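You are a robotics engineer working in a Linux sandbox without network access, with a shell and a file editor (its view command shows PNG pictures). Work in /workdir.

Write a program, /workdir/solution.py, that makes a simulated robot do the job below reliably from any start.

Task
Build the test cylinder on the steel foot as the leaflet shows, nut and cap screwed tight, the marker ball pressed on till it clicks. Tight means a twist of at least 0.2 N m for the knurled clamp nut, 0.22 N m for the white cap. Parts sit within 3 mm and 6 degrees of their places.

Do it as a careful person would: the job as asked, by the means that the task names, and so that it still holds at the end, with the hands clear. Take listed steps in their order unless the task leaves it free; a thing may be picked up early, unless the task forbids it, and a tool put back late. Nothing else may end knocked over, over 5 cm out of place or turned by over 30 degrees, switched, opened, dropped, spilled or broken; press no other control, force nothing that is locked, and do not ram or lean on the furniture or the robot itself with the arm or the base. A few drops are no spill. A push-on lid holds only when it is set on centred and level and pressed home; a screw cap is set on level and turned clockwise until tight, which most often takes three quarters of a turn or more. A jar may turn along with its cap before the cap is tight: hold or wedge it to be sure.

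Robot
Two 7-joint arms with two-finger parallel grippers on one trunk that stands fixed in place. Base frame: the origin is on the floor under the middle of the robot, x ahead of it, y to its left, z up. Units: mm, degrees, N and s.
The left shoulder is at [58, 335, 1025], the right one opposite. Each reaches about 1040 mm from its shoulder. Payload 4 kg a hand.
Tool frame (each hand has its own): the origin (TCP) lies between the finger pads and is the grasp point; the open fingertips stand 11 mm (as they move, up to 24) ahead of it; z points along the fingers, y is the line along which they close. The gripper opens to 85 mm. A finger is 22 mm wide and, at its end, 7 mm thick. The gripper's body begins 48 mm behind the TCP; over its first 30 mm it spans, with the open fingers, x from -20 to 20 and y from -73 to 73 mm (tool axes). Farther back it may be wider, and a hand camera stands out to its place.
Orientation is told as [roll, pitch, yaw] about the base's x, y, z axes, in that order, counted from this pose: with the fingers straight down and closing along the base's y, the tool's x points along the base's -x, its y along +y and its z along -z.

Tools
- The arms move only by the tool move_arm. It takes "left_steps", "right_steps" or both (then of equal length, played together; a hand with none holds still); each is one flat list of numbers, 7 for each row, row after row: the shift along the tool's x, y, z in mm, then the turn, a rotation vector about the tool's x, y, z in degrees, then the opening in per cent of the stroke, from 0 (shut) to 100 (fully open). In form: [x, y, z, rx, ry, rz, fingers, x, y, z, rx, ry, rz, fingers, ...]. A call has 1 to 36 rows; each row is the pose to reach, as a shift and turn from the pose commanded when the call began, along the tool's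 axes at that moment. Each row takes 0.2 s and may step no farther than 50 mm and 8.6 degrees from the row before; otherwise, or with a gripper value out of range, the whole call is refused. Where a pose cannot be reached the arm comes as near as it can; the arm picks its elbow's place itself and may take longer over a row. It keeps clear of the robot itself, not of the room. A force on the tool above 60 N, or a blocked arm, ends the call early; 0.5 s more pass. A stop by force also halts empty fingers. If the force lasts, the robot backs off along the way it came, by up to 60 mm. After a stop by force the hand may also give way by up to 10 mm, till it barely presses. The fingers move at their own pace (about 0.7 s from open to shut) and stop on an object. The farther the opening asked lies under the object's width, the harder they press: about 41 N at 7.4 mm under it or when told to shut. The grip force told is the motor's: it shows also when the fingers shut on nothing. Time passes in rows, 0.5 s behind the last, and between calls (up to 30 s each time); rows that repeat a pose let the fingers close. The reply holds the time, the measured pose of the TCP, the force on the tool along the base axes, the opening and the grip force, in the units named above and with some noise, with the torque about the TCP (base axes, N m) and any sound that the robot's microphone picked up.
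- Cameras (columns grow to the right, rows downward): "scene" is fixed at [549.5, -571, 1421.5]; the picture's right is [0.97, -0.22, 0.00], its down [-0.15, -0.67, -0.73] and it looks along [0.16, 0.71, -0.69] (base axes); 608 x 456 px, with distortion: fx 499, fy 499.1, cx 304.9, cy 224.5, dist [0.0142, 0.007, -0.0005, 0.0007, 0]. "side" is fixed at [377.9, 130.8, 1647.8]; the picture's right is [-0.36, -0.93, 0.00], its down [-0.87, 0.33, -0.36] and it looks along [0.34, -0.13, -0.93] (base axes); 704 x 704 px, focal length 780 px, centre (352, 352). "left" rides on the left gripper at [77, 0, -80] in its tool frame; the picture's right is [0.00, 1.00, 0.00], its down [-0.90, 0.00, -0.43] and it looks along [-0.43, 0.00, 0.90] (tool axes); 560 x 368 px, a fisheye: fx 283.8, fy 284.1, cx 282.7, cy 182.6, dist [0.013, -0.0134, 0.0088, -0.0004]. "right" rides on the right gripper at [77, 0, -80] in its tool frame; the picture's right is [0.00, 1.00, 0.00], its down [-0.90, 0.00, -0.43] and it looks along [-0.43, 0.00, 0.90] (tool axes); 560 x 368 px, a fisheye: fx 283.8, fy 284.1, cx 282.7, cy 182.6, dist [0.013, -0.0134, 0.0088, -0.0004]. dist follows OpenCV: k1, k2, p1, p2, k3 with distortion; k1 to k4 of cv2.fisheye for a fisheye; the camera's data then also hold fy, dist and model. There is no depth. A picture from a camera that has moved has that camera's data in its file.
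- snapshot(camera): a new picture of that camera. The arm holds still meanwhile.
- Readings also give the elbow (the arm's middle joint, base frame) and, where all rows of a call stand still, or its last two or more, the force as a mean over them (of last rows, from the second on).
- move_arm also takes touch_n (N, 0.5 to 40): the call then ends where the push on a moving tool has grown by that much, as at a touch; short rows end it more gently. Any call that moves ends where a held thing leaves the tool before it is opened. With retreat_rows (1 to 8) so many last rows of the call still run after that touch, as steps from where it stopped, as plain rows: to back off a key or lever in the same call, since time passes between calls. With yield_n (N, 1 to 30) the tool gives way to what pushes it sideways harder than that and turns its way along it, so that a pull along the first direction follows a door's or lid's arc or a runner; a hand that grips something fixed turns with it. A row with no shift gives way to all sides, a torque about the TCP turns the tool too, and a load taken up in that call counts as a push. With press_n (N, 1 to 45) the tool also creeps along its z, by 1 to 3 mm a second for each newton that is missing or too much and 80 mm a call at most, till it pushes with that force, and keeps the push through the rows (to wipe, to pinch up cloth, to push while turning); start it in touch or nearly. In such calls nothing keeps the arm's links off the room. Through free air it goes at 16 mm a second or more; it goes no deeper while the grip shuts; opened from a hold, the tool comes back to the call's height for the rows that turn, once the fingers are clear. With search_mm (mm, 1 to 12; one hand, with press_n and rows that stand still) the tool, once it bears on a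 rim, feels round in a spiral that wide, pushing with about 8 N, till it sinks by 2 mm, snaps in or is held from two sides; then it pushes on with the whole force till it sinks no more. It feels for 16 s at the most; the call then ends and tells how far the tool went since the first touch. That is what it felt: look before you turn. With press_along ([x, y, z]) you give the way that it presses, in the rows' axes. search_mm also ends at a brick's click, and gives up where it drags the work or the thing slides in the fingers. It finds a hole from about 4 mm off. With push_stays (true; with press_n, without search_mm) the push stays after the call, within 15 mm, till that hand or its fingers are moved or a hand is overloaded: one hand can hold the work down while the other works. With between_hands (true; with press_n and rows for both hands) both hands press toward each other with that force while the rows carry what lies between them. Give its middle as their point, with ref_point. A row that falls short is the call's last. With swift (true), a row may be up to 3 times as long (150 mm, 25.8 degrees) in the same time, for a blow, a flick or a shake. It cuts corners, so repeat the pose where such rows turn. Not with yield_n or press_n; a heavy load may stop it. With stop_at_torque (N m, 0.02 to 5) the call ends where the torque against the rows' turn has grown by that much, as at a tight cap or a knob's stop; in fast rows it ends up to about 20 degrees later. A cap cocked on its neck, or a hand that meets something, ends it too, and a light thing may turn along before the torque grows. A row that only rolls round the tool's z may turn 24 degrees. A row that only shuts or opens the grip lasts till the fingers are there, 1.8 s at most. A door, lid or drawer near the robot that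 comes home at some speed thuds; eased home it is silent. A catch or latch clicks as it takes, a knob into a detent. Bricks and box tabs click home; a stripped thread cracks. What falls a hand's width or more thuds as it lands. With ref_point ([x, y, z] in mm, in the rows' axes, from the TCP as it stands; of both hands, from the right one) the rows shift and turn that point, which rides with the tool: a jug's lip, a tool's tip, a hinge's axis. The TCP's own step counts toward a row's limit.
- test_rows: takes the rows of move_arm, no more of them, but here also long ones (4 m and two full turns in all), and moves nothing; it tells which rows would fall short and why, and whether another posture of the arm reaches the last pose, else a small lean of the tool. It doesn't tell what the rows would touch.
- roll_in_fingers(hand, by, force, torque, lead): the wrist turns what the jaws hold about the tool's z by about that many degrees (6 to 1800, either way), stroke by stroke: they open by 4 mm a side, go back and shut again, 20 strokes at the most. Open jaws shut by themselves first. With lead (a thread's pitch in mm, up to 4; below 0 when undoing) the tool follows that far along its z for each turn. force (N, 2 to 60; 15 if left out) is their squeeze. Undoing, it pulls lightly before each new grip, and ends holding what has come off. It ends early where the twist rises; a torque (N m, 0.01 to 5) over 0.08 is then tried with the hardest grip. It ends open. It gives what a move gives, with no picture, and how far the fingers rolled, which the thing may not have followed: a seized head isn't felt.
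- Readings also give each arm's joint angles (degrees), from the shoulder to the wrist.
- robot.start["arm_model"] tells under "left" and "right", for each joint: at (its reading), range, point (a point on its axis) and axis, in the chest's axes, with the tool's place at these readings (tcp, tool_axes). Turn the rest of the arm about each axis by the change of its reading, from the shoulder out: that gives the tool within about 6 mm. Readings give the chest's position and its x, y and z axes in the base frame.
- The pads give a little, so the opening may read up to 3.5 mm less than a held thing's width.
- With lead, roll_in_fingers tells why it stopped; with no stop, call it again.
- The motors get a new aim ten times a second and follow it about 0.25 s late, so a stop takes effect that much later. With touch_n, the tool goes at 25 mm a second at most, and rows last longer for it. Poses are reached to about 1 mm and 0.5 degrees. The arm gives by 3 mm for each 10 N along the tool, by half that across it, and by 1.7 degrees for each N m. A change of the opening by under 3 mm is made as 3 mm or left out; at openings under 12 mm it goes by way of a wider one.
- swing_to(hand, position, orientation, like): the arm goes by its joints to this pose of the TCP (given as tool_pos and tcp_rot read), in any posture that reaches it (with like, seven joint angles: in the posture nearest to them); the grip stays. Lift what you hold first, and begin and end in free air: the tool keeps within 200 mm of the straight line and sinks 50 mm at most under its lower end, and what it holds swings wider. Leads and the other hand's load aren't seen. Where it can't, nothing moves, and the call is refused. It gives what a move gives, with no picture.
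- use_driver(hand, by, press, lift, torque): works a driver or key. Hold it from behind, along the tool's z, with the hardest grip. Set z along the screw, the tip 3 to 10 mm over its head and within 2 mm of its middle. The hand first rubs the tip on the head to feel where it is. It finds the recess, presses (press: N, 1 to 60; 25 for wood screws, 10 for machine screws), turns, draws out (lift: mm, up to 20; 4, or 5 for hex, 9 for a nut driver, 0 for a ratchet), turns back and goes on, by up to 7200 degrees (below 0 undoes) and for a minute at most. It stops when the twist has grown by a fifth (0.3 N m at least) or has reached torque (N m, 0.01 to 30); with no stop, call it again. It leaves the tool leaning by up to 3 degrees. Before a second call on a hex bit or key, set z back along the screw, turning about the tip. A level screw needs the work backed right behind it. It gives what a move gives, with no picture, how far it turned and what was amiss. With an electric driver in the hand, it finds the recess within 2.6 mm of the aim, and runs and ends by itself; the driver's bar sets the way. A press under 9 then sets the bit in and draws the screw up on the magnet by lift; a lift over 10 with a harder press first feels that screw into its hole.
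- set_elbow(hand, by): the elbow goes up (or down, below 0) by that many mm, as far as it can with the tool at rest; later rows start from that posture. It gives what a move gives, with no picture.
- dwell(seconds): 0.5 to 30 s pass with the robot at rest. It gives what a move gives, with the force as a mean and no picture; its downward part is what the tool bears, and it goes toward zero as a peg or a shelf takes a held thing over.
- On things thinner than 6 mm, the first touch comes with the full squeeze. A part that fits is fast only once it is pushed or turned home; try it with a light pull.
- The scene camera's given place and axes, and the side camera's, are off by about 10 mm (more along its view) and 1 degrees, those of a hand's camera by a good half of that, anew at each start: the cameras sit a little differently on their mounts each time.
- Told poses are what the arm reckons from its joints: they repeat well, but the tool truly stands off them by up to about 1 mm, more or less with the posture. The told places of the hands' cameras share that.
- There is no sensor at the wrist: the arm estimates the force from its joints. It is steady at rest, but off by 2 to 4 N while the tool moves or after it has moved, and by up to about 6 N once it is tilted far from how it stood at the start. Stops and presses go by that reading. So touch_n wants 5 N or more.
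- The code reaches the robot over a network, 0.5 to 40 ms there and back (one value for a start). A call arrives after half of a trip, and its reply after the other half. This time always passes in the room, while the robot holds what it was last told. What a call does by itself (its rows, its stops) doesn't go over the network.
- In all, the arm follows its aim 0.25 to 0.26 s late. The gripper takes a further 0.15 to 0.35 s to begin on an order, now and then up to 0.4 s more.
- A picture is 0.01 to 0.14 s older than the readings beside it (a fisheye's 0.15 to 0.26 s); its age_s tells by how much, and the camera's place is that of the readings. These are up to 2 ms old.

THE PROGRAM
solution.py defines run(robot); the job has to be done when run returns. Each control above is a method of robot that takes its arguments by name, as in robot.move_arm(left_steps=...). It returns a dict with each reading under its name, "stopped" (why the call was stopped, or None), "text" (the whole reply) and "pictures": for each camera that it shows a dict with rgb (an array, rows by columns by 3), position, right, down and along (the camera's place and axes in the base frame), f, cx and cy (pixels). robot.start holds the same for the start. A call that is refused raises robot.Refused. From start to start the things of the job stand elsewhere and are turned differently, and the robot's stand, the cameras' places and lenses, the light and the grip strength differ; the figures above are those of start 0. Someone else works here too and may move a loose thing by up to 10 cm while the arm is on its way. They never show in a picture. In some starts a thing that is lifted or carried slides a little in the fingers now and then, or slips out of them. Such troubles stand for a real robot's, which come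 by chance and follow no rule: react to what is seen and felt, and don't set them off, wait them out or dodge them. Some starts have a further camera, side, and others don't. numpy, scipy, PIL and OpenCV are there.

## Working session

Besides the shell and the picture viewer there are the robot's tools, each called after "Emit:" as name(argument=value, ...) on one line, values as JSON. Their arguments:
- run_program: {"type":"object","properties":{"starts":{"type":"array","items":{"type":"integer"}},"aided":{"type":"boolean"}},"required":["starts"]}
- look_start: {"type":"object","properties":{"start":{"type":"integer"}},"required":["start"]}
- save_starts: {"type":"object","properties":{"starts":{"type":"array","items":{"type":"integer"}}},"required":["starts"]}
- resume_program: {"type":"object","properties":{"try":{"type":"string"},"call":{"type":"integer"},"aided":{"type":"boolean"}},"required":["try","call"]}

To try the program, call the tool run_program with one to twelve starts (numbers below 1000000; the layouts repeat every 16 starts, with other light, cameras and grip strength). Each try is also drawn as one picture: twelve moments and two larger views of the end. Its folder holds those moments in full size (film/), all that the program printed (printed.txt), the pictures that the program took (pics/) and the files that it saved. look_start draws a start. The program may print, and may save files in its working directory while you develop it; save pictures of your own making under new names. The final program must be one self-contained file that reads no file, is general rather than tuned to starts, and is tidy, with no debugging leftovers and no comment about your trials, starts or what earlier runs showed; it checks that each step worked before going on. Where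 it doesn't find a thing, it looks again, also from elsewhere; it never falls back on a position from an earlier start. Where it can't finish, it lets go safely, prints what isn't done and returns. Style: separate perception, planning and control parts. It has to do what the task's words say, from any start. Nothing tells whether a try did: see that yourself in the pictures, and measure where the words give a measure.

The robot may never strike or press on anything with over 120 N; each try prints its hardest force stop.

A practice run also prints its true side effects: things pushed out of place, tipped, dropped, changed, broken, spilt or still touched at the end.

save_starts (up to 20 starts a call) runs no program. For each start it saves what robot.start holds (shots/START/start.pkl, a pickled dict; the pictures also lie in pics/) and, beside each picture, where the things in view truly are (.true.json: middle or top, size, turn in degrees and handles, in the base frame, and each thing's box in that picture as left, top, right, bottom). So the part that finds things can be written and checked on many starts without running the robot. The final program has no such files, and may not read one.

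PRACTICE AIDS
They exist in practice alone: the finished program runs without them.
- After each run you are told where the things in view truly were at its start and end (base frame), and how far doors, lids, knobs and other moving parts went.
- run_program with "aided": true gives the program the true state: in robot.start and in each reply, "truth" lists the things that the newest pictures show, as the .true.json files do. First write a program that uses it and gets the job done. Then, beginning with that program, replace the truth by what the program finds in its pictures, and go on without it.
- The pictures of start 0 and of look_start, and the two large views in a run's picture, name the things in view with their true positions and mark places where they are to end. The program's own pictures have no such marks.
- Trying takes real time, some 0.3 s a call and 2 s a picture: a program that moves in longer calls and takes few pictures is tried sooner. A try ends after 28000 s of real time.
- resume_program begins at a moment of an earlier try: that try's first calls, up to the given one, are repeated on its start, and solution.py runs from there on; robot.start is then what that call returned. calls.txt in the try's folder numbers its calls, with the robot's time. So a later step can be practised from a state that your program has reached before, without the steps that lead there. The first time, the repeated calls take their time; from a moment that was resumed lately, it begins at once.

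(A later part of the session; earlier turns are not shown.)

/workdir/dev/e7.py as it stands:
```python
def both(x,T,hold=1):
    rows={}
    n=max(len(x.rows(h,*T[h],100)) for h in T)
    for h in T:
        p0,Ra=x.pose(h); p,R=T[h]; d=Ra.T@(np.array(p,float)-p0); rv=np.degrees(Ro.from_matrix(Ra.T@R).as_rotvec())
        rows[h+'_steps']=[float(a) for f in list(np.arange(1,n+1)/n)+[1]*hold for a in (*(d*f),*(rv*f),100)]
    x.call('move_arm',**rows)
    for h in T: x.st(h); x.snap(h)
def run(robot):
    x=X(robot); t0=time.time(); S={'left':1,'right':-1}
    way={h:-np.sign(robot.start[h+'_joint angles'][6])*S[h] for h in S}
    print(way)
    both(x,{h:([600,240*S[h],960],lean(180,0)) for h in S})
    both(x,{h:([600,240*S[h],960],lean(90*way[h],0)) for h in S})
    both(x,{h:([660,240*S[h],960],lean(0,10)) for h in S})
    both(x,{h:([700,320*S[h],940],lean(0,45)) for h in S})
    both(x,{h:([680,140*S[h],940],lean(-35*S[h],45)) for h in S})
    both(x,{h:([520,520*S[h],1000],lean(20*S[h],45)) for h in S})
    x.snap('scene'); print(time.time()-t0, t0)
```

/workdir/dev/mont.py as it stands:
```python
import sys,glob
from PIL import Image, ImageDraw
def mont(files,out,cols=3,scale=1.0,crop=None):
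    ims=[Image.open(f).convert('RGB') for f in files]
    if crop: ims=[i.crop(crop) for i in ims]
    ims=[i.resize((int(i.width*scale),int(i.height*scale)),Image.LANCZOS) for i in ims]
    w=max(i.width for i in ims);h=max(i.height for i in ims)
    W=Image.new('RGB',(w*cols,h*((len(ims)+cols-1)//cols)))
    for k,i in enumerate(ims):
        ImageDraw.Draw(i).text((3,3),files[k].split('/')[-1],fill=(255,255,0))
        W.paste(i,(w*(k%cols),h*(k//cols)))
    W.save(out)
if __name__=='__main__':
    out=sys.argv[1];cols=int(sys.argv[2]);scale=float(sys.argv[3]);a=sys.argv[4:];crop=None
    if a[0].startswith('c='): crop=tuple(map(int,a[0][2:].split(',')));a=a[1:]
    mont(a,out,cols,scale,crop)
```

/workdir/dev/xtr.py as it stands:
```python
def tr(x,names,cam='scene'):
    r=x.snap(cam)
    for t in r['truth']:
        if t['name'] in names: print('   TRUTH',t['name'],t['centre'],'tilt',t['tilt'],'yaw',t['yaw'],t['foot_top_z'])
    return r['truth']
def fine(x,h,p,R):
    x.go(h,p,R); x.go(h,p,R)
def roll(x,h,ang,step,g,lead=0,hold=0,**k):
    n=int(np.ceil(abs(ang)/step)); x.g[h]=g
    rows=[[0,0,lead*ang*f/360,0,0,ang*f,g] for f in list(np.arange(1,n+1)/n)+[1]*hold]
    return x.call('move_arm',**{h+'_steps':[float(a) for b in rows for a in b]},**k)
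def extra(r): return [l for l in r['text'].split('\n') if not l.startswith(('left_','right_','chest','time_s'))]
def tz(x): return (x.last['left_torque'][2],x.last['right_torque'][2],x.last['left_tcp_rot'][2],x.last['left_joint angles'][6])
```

Emit:
run_program(starts=[1,2,5,11], aided=true)

```text
start 1: the program ran to its end; ended at 17 s after 19 calls; force stops 0; side effects: none; picture: runs/008_start1/film.png
truly, at the start (base frame, mm): steel foot middle [650.0, 67.0, 817.0], turned -101.0 degrees; brass weight middle [605.0, 181.0, 747.0], turned 46.0 degrees; white spacer middle [658.0, -33.0, 750.0], turned -115.0 degrees; red damper middle [703.0, -164.0, 747.0], turned 65.0 degrees; blue logger middle [857.0, 26.0, 750.0], turned 1.0 degrees; black spacer middle [732.0, 295.0, 747.0], turned -46.0 degrees; brass weight middle [618.0, -91.0, 747.0], turned -87.0 degrees; wooden sleeve middle [749.0, -411.0, 808.0], turned -25.0 degrees; knurled clamp nut middle [764.0, 174.0, 747.0], turned -112.0 degrees; white cap middle [601.0, 382.0, 755.0], turned 73.0 degrees; marker ball middle [648.0, 247.0, 752.0], turned 121.0 degrees
truly, at the end (base frame, mm): steel foot middle [650.0, 67.0, 817.0], turned -101.0 degrees; brass weight middle [605.0, 181.0, 747.0], turned 46.0 degrees; white spacer middle [658.0, -33.0, 750.0], turned -115.0 degrees; red damper middle [703.0, -164.0, 747.0], turned 65.0 degrees; blue logger middle [857.0, 26.0, 750.0], turned 1.0 degrees; black spacer middle [732.0, 295.0, 747.0], turned -46.0 degrees; brass weight middle [618.0, -91.0, 747.0], turned -87.0 degrees; wooden sleeve middle [749.0, -411.0, 808.0], turned -25.0 degrees; knurled clamp nut middle [764.0, 174.0, 747.0], turned -112.0 degrees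; white cap middle [601.0, 382.0, 755.0], turned 73.0 degrees; marker ball middle [648.0, 247.0, 752.0], turned 121.0 degrees; processor module middle [595.0, -655.0, 749.0], turned -90.0 degrees; sensor board middle [580.0, -740.0, 747.0], turned -96.0 degrees
{'left': np.float64(-1.0), 'right': np.float64(1.0)}
 left t 2.7 p [599.7, 240.5, 960.0] rot [0.0, -0.1, 0.1] F [0.3, -0.5, 0.5] T [0.05, 0.26, -0.11] w 85.2 gf 0.0 q [-21.3, 56.5, -76.6, 70.1, 54.2, 90.3, 135.0] None
 right t 2.7 p [600.2, -240.0, 961.4] rot [0.0, 0.0, -0.1] F [-0.2, 0.4, -0.4] T [-0.09, -0.15, 0.04] w 85.2 gf 0.1 q [-0.8, 37.6, -19.1, 70.9, 12.0, 73.4, 161.9] None
 left t 6.6 p [600.7, 239.3, 960.1] rot [0.2, 0.0, 89.8] F [0.8, -0.2, 0.0] T [0.15, 0.19, 0.08] w 85.2 gf 0.0 q [-17.2, 48.5, -58.8, 69.7, 40.2, 82.5, 53.4] None
 right t 6.6 p [599.6, -239.3, 958.8] rot [-0.1, -0.2, -89.8] F [-0.2, 0.5, -0.7] T [-0.17, -0.12, 0.04] w 85.2 gf 0.0 q [11.0, 36.1, 2.8, 71.7, -1.6, 72.3, 81.9] None
 left t 9.7 p [659.4, 240.2, 960.0] rot [0.0, 10.0, -179.8] F [0.0, 0.8, -0.7] T [-0.08, 0.02, -0.1] w 85.2 gf 0.2 q [-9.5, 42.3, -37.6, 69.6, 30.0, 67.1, -28.5] None
 right t 9.7 p [660.2, -240.3, 959.8] rot [-0.4, 10.0, -180.0] F [-0.9, -1.4, -0.8] T [0.08, -0.28, -0.02] w 85.2 gf 0.1 q [22.1, 38.1, 24.7, 71.4, -16.4, 63.7, 2.6] None
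 left t 12.2 p [700.0, 319.1, 940.2] rot [-0.1, 45.1, 179.7] F [-0.7, 0.1, 0.6] T [0.06, 0.09, -0.05] w 85.2 gf 0.1 q [9.3, 29.7, 11.4, 108.0, 61.2, -5.2, -64.5] None
 right t 12.2 p [699.6, -320.8, 940.4] rot [0.5, 45.0, -179.8] F [-2.3, 0.4, 0.0] T [-0.18, -0.06, 0.04] w 85.2 gf 0.1 q [1.4, 29.6, 0.2, 107.8, -27.4, -2.6, 26.5] None
 left t 14.0 p [680.4, 140.9, 940.2] rot [-0.1, 44.8, 145.0] F [-0.5, 0.5, 0.2] T [0.01, -0.02, -0.05] w 85.2 gf 0.1 q [5.7, 32.2, -3.6, 102.7, 102.8, -17.1, -82.7] None
 right t 14.0 p [680.4, -139.6, 941.1] rot [-0.2, 45.0, -145.2] F [-2.1, 0.1, -1.2] T [0.05, -0.46, -0.2] w 85.2 gf 0.0 q [-13.5, 36.7, -32.7, 102.0, -10.7, 4.9, 38.6] None
 left t 16.9 p [519.6, 520.1, 998.3] rot [0.2, 45.2, -159.8] F [1.8, -1.6, -1.5] T [0.43, 0.07, 0.17] w 85.2 gf 0.1 q [-24.6, 8.0, 0.1, 127.7, 76.5, -3.5, -73.3] None
 right t 16.9 p [520.7, -519.9, 998.6] rot [0.0, 45.2, 160.3] F [-2.5, -0.2, 1.7] T [-0.04, -0.09, 0.16] w 85.2 gf 0.0 q [-43.4, 9.2, -21.0, 127.0, -19.1, -0.7, 23.5] None
42.5922327041626 1798237819.0430133

start 2: the program ran to its end; ended at 15 s after 19 calls; force stops 0; side effects: none; picture: runs/008_start2/film.png
truly, at the start (base frame, mm): steel foot middle [674.0, 436.0, 817.0], turned 11.0 degrees; brass weight middle [689.0, 78.0, 747.0], turned -154.0 degrees; white spacer middle [610.0, -18.0, 750.0], turned -69.0 degrees; red damper middle [761.0, 133.0, 747.0], turned -73.0 degrees; blue logger middle [771.0, 324.0, 750.0], turned -57.0 degrees; black spacer middle [745.0, 470.0, 747.0], turned 120.0 degrees; brass weight middle [808.0, 71.0, 747.0], turned -180.0 degrees; wooden sleeve middle [636.0, -172.0, 808.0], turned -177.0 degrees; knurled clamp nut middle [605.0, 74.0, 747.0], turned 177.0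 degrees; white cap middle [594.0, 424.0, 755.0], turned 105.0 degrees; marker ball middle [642.0, 158.0, 752.0], turned 155.0 degrees
truly, at the end (base frame, mm): steel foot middle [674.0, 436.0, 817.0], turned 11.0 degrees; brass weight middle [689.0, 78.0, 747.0], turned -154.0 degrees; white spacer middle [610.0, -18.0, 750.0], turned -69.0 degrees; red damper middle [761.0, 133.0, 747.0], turned -73.0 degrees; blue logger middle [771.0, 324.0, 750.0], turned -57.0 degrees; black spacer middle [745.0, 470.0, 747.0], turned 120.0 degrees; brass weight middle [808.0, 71.0, 747.0], turned -180.0 degrees; wooden sleeve middle [636.0, -172.0, 808.0], turned -177.0 degrees; knurled clamp nut middle [605.0, 74.0, 747.0], turned 177.0 degrees; white cap middle [594.0, 424.0, 755.0], turned 105.0 degrees; marker ball middle [642.0, 158.0, 752.0], turned 155.0 degrees; processor module middle [595.0, -505.0, 749.0], turned -90.0 degrees; sensor board middle [580.0, -590.0, 747.0], turned -96.0 degrees
{'left': np.float64(1.0), 'right': np.float64(1.0)}
 left t 2.0 p [600.5, 240.0, 959.4] rot [0.0, 0.0, 0.0] F [-0.5, 1.4, 0.4] T [-0.25, -0.15, 0.12] w 85.2 gf 0.1 q [37.3, 44.3, 56.7, 72.9, -36.2, 81.0, -163.3] None
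 right t 2.0 p [599.4, -240.3, 960.3] rot [0.0, 0.1, 0.0] F [-1.1, 0.4, 1.5] T [-0.12, -0.07, 0.01] w 85.2 gf 0.1 q [2.0, 37.0, -13.6, 71.2, 8.5, 72.9, 164.5] None
 left t 5.2 p [599.6, 240.1, 960.6] rot [0.1, -0.1, -89.9] F [-0.1, 0.8, 1.0] T [-0.13, -0.21, 0.12] w 85.2 gf 0.0 q [28.6, 38.7, 36.3, 72.8, -22.6, 75.4, -82.9] None
 right t 5.2 p [600.2, -239.4, 960.0] rot [-0.1, 0.0, -90.0] F [1.7, 0.4, 1.9] T [0.02, 0.44, -0.21] w 85.2 gf 0.1 q [13.4, 36.2, 7.5, 71.5, -4.7, 72.8, 84.0] None
 left t 8.4 p [659.9, 239.7, 960.0] rot [-0.3, 10.0, 179.7] F [0.8, 0.8, 0.2] T [-0.15, 0.13, 0.11] w 85.2 gf 0.1 q [16.9, 37.3, 14.1, 70.8, -8.0, 62.9, -3.1] None
 right t 8.4 p [660.0, -240.7, 959.7] rot [0.0, 10.2, 179.9] F [0.1, 2.3, 1.5] T [-0.39, 0.12, -0.2] w 85.2 gf 0.1 q [25.7, 38.9, 31.2, 71.8, -20.7, 64.3, 5.2] None
 left t 10.6 p [699.2, 320.6, 940.1] rot [0.2, 45.0, -179.8] F [0.1, -0.6, 0.1] T [0.13, -0.06, 0.17] w 85.2 gf 0.2 q [1.1, 29.6, 0.1, 107.9, -14.9, -2.6, 13.9] None
 right t 10.6 p [700.7, -319.3, 940.3] rot [0.3, 45.2, -179.8] F [-0.1, -0.5, 0.0] T [0.04, 0.19, 0.0] w 85.2 gf 0.0 q [0.2, 29.8, -1.7, 107.7, -36.5, -3.3, 36.0] None
 left t 12.4 p [681.0, 139.9, 940.1] rot [0.0, 45.0, 145.3] F [-1.1, 0.1, -0.1] T [0.02, -0.19, 0.23] w 85.2 gf 0.0 q [-13.9, 37.0, -33.7, 102.0, 1.5, 4.5, 26.6] None
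 right t 12.4 p [678.8, -140.2, 941.0] rot [-0.3, 45.0, -145.2] F [-1.0, -3.4, -1.4] T [0.38, -0.15, 0.15] w 85.2 gf 0.0 q [-13.0, 36.3, -31.8, 102.2, -19.0, 5.0, 46.6] None
 left t 15.2 p [521.0, 520.0, 999.8] rot [0.2, 45.0, -160.1] F [0.3, -0.9, -1.2] T [0.2, -0.24, 0.15] w 85.2 gf 0.0 q [-42.8, 9.1, -20.3, 126.6, -8.5, 0.0, 12.7] None
 right t 15.2 p [521.0, -520.6, 999.6] rot [-0.4, 44.9, 159.7] F [0.8, 0.3, 0.6] T [-0.07, 0.23, -0.02] w 85.2 gf 0.0 q [-42.3, 9.1, -19.7, 126.5, -27.1, 0.2, 31.1] None
41.73812437057495 1798237823.7751544

start 5: the program ran to its end; ended at 15 s after 19 calls; force stops 0; side effects: none; picture: runs/008_start5/film.png
truly, at the start (base frame, mm): steel foot middle [686.0, 58.0, 817.0], turned 101.0 degrees; brass weight middle [688.0, 253.0, 747.0], turned 115.0 degrees; white spacer middle [719.0, -158.0, 750.0], turned 152.0 degrees; red damper middle [613.0, -131.0, 747.0], turned 57.0 degrees; blue logger middle [865.0, 89.0, 750.0], turned 65.0 degrees; black spacer middle [604.0, 326.0, 747.0], turned -138.0 degrees; brass weight middle [684.0, -93.0, 747.0], turned 121.0 degrees; wooden sleeve middle [701.0, -285.0, 808.0], turned 137.0 degrees; knurled clamp nut middle [661.0, 144.0, 747.0], turned -47.0 degrees; white cap middle [838.0, -78.0, 755.0], turned 51.0 degrees; marker ball middle [752.0, -214.0, 752.0], turned 24.0 degrees
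truly, at the end (base frame, mm): steel foot middle [686.0, 58.0, 817.0], turned 101.0 degrees; brass weight middle [688.0, 253.0, 747.0], turned 115.0 degrees; white spacer middle [719.0, -158.0, 750.0], turned 152.0 degrees; red damper middle [613.0, -131.0, 747.0], turned 57.0 degrees; blue logger middle [865.0, 89.0, 750.0], turned 65.0 degrees; black spacer middle [604.0, 326.0, 747.0], turned -138.0 degrees; brass weight middle [684.0, -93.0, 747.0], turned 121.0 degrees; wooden sleeve middle [701.0, -285.0, 808.0], turned 137.0 degrees; knurled clamp nut middle [661.0, 144.0, 747.0], turned -47.0 degrees; white cap middle [838.0, -78.0, 755.0], turned 51.0 degrees; marker ball middle [752.0, -214.0, 752.0], turned 24.0 degrees; processor module middle [595.0, -705.0, 749.0], turned -90.0 degrees; sensor board middle [580.0, -790.0, 747.0], turned -96.0 degrees
{'left': np.float64(-1.0), 'right': np.float64(1.0)}
 left t 2.1 p [600.0, 240.4, 960.5] rot [0.0, 0.0, -0.1] F [-1.2, -1.1, 1.6] T [0.14, -0.21, 0.04] w 85.2 gf 0.1 q [-3.9, 38.6, -25.0, 70.8, 15.9, 73.9, 159.4] None
 right t 2.1 p [599.8, -239.4, 959.6] rot [0.0, -0.1, -0.1] F [-0.8, 0.3, 0.2] T [-0.06, -0.16, 0.02] w 85.2 gf 0.0 q [-18.1, 49.3, -61.2, 70.3, 42.0, 82.9, 141.8] None
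 left t 5.3 p [599.8, 239.6, 959.6] rot [0.0, 0.0, 90.2] F [-0.5, -1.4, 2.6] T [0.16, -0.19, -0.05] w 85.2 gf 0.0 q [7.8, 36.2, -2.9, 71.6, 1.8, 72.3, 79.1] None
 right t 5.3 p [600.5, -240.5, 961.1] rot [0.0, 0.0, -89.9] F [-0.5, 0.5, -0.9] T [-0.16, -0.13, 0.02] w 85.2 gf 0.1 q [-11.1, 42.2, -40.9, 70.3, 26.8, 76.8, 61.9] None
 left t 8.5 p [659.7, 240.2, 959.9] rot [-0.1, 9.8, 179.9] F [0.3, -0.4, 0.2] T [-0.12, 0.03, 0.09] w 85.2 gf 0.0 q [18.8, 37.6, 18.0, 70.9, -11.1, 63.4, -1.1] None
 right t 8.5 p [659.6, -239.3, 958.7] rot [0.1, 9.9, 180.0] F [-1.3, 0.4, 0.4] T [0.01, -0.25, -0.01] w 85.2 gf 0.1 q [-0.3, 38.7, -18.3, 70.1, 15.3, 63.6, -19.0] None
 left t 10.5 p [700.1, 319.9, 940.7] rot [0.3, 45.2, -179.8] F [1.1, 0.4, 0.3] T [-0.11, 0.26, -0.24] w 85.2 gf 0.0 q [0.3, 29.7, -1.1, 107.8, -20.6, -2.9, 20.0] None
 right t 10.5 p [699.8, -319.9, 940.3] rot [-0.6, 44.9, 179.7] F [-1.6, 0.8, 0.1] T [-0.08, -0.06, -0.14] w 85.2 gf 0.1 q [3.4, 29.6, 3.5, 107.7, 32.1, -2.5, -33.8] None
 left t 12.4 p [680.5, 140.1, 939.3] rot [-0.3, 44.8, 144.7] F [-1.4, -0.7, 0.1] T [-0.1, -0.04, 0.13] w 85.2 gf 0.0 q [-13.5, 36.9, -33.1, 102.0, -3.6, 4.7, 31.9] None
 right t 12.4 p [680.8, -140.7, 938.8] rot [0.3, 44.9, -144.8] F [0.4, 1.2, 0.1] T [-0.07, 0.0, -0.15] w 85.2 gf 0.0 q [-18.4, 39.4, -41.1, 101.8, 47.4, 6.6, -16.4] None
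 left t 15.2 p [518.7, 519.8, 998.6] rot [0.0, 45.2, -159.9] F [0.7, -1.5, 0.4] T [-0.01, 0.21, 0.0] w 85.2 gf 0.0 q [-41.9, 8.9, -19.4, 127.3, -13.2, -0.8, 17.2] None
 right t 15.2 p [519.5, -520.0, 1000.4] rot [-0.1, 45.2, 159.8] F [-1.0, 0.0, -1.6] T [0.02, -0.19, -0.1] w 85.2 gf 0.0 q [-40.1, 8.6, -17.4, 127.0, 32.6, -0.3, -29.0] None
38.37900424003601 1798237821.7560954

start 11: the program ran to its end; ended at 16 s after 19 calls; force stops 0; side effects: none; picture: runs/008_start11/film.png
truly, at the start (base frame, mm): steel foot middle [722.0, -134.0, 817.0], turned -98.0 degrees; brass weight middle [681.0, 153.0, 747.0], turned 140.0 degrees; white spacer middle [783.0, -334.0, 750.0], turned -103.0 degrees; red damper middle [570.0, -238.0, 747.0], turned -85.0 degrees; blue logger middle [767.0, 41.0, 750.0], turned -167.0 degrees; black spacer middle [556.0, 296.0, 747.0], turned -43.0 degrees; brass weight middle [653.0, -226.0, 747.0], turned 121.0 degrees; wooden sleeve middle [747.0, -229.0, 808.0], turned -178.0 degrees; knurled clamp nut middle [626.0, -70.0, 747.0], turned -46.0 degrees; white cap middle [765.0, 275.0, 755.0], turned -109.0 degrees; marker ball middle [706.0, 6.0, 752.0], turned -83.0 degrees
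truly, at the end (base frame, mm): steel foot middle [722.0, -134.0, 817.0], turned -98.0 degrees; brass weight middle [681.0, 153.0, 747.0], turned 140.0 degrees; white spacer middle [783.0, -334.0, 750.0], turned -103.0 degrees; red damper middle [570.0, -238.0, 747.0], turned -85.0 degrees; blue logger middle [767.0, 41.0, 750.0], turned -167.0 degrees; black spacer middle [556.0, 296.0, 747.0], turned -43.0 degrees; brass weight middle [653.0, -226.0, 747.0], turned 121.0 degrees; wooden sleeve middle [747.0, -229.0, 808.0], turned -178.0 degrees; knurled clamp nut middle [626.0, -70.0, 747.0], turned -46.0 degrees; white cap middle [765.0, 275.0, 755.0], turned -109.0 degrees; marker ball middle [706.0, 6.0, 752.0], turned -83.0 degrees; processor module middle [595.0, -705.0, 749.0], turned -90.0 degrees; sensor board middle [580.0, -790.0, 747.0], turned -96.0 degrees
{'left': np.float64(-1.0), 'right': np.float64(1.0)}
 left t 2.1 p [600.1, 240.2, 960.1] rot [-0.1, 0.0, 0.0] F [0.0, 0.6, -0.6] T [-0.13, 0.17, 0.04] w 85.2 gf 0.0 q [-0.4, 37.5, -18.2, 71.1, 11.4, 73.1, 162.5] None
 right t 2.1 p [600.2, -239.5, 960.0] rot [0.0, 0.0, 0.0] F [2.2, -0.3, -0.4] T [0.08, 0.27, -0.02] w 85.2 gf 0.1 q [-20.0, 53.2, -69.9, 70.0, 48.9, 87.0, 137.9] None
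 left t 5.3 p [599.8, 239.5, 960.4] rot [-0.1, -0.2, 89.9] F [-0.6, 0.3, -0.5] T [-0.11, -0.1, 0.06] w 85.2 gf 0.0 q [11.6, 36.0, 3.8, 71.7, -2.1, 72.4, 82.3] None
 right t 5.3 p [600.2, -240.4, 960.5] rot [0.2, -0.2, -89.8] F [1.2, 1.7, -0.9] T [-0.24, 0.28, 0.09] w 85.2 gf 0.1 q [-15.1, 45.4, -51.4, 70.4, 34.7, 79.4, 56.8] None
 left t 8.5 p [659.9, 240.2, 959.2] rot [0.0, 9.9, 180.0] F [-2.1, -0.2, 1.3] T [-0.15, -0.17, 0.07] w 85.2 gf 0.1 q [22.7, 38.4, 25.6, 71.1, -16.7, 64.1, 2.7] None
 right t 8.5 p [659.5, -239.8, 959.8] rot [-0.4, 9.9, 179.8] F [1.4, 0.7, -0.6] T [-0.09, 0.27, -0.05] w 85.2 gf 0.1 q [-5.8, 40.4, -28.9, 69.9, 22.8, 65.1, -23.9] None
 left t 10.8 p [700.0, 320.2, 940.4] rot [0.4, 45.0, -179.5] F [-2.4, 0.3, 1.8] T [-0.21, 0.02, 0.07] w 85.2 gf 0.0 q [-0.1, 29.7, -1.6, 107.7, -29.8, -2.8, 29.0] None
 right t 10.8 p [700.6, -321.0, 940.6] rot [0.0, 45.2, -179.9] F [-0.2, -0.8, -2.2] T [0.16, -0.17, -0.05] w 85.2 gf 0.1 q [6.9, 29.7, 8.2, 107.9, 48.9, -4.0, -51.5] None
 left t 12.7 p [679.5, 140.4, 939.7] rot [-0.3, 45.0, 144.7] F [-1.9, 1.6, 2.9] T [0.02, 0.2, -0.02] w 85.2 gf 0.0 q [-13.3, 36.6, -32.4, 102.3, -12.3, 4.4, 40.5] None
 right t 12.7 p [679.9, -139.5, 939.0] rot [0.2, 44.7, -144.7] F [1.1, -0.6, -4.2] T [0.4, -0.24, 0.09] w 85.2 gf 0.0 q [-21.3, 41.5, -46.8, 101.6, 64.1, 10.0, -31.1] None
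 left t 15.5 p [520.4, 519.6, 1000.0] rot [-0.1, 45.2, -160.3] F [-2.6, 0.8, 1.9] T [-0.28, -0.1, -0.12] w 85.2 gf 0.0 q [-42.7, 9.0, -20.2, 126.9, -20.8, -0.5, 25.1] None
 right t 15.5 p [518.0, -519.3, 999.1] rot [-0.2, 44.9, 159.5] F [-0.1, 0.2, -2.2] T [0.05, -0.08, -0.02] w 85.2 gf 0.1 q [-40.6, 8.6, -18.0, 127.0, 49.4, 0.0, -45.9] None
42.36502408981323 1798237820.544302
```

```bash
cd /workdir; ls runs; tail -n1 runs/*/printed.txt | tail -12
```

```text
002_start0
003_start0
004_start0
005_start0
006_start0
007_start0
008_start1
008_start11
008_start2
008_start5

==> runs/008_start1/printed.txt <==
42.5922327041626 1798237819.0430133

==> runs/008_start11/printed.txt <==
42.36502408981323 1798237820.544302

==> runs/008_start2/printed.txt <==
41.73812437057495 1798237823.7751544

==> runs/008_start5/printed.txt <==
38.37900424003601 1798237821.7560954
```

```bash
cd /workdir; ls runs/008_start1/pics | grep png | tr '\n' ' '; P=runs/008_start1/pics; python3 dev/mont.py /tmp/a.png 3 1 $(ls $P/0*left.png | sed -n 2,7p) $(ls runs/008_start5/pics/0*right.png | sed -n 2,7p)
```

```text
000_left.png 000_right.png 000_scene.png 000_side.png 002_left.png 003_right.png 006_left.png 007_right.png 009_left.png 010_right.png 013_left.png 014_right.png 016_left.png 017_right.png 019_left.png 020_right.png 021_scene.png 
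```

View /tmp/a.png

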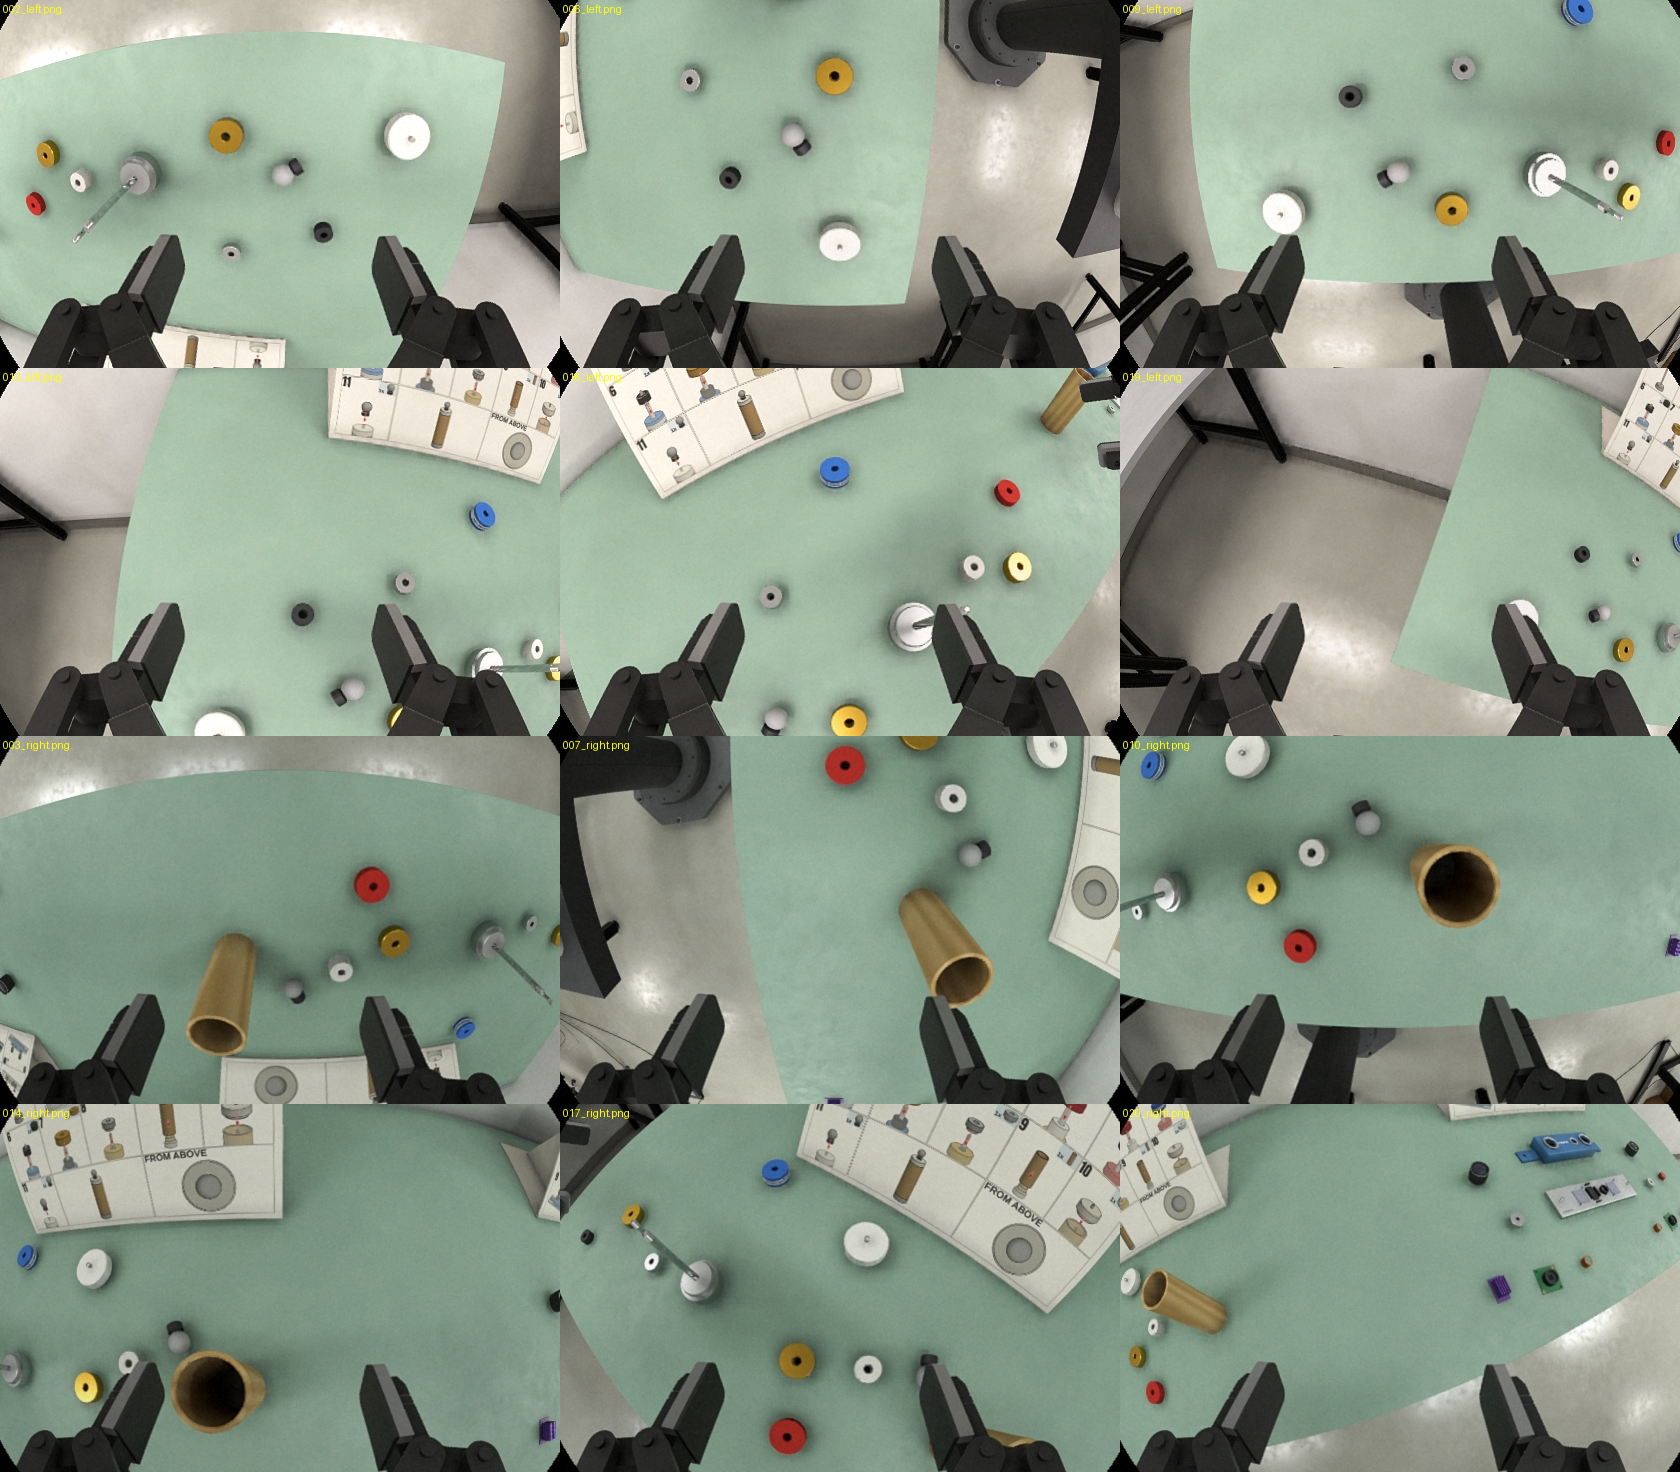

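```bash
cd /workdir; sed -i 's/for h in T: x.st(h); x.snap(h)/for h in T: x.snap(h)/; s/\[700,320\*S\[h\],940\],lean(0,45)/[610,320*S[h],940],lean(-10*S[h],45)/; s/\[680,140\*S\[h\],940\],lean(-35\*S\[h\],45)/[640,130*S[h],940],lean(-30*S[h],45)/; s/    print(way)//' dev/e7.py; cat dev/xlib.py dev/xplan.py dev/xtr.py dev/e7.py > solution.py
```

```text
(no output)
```

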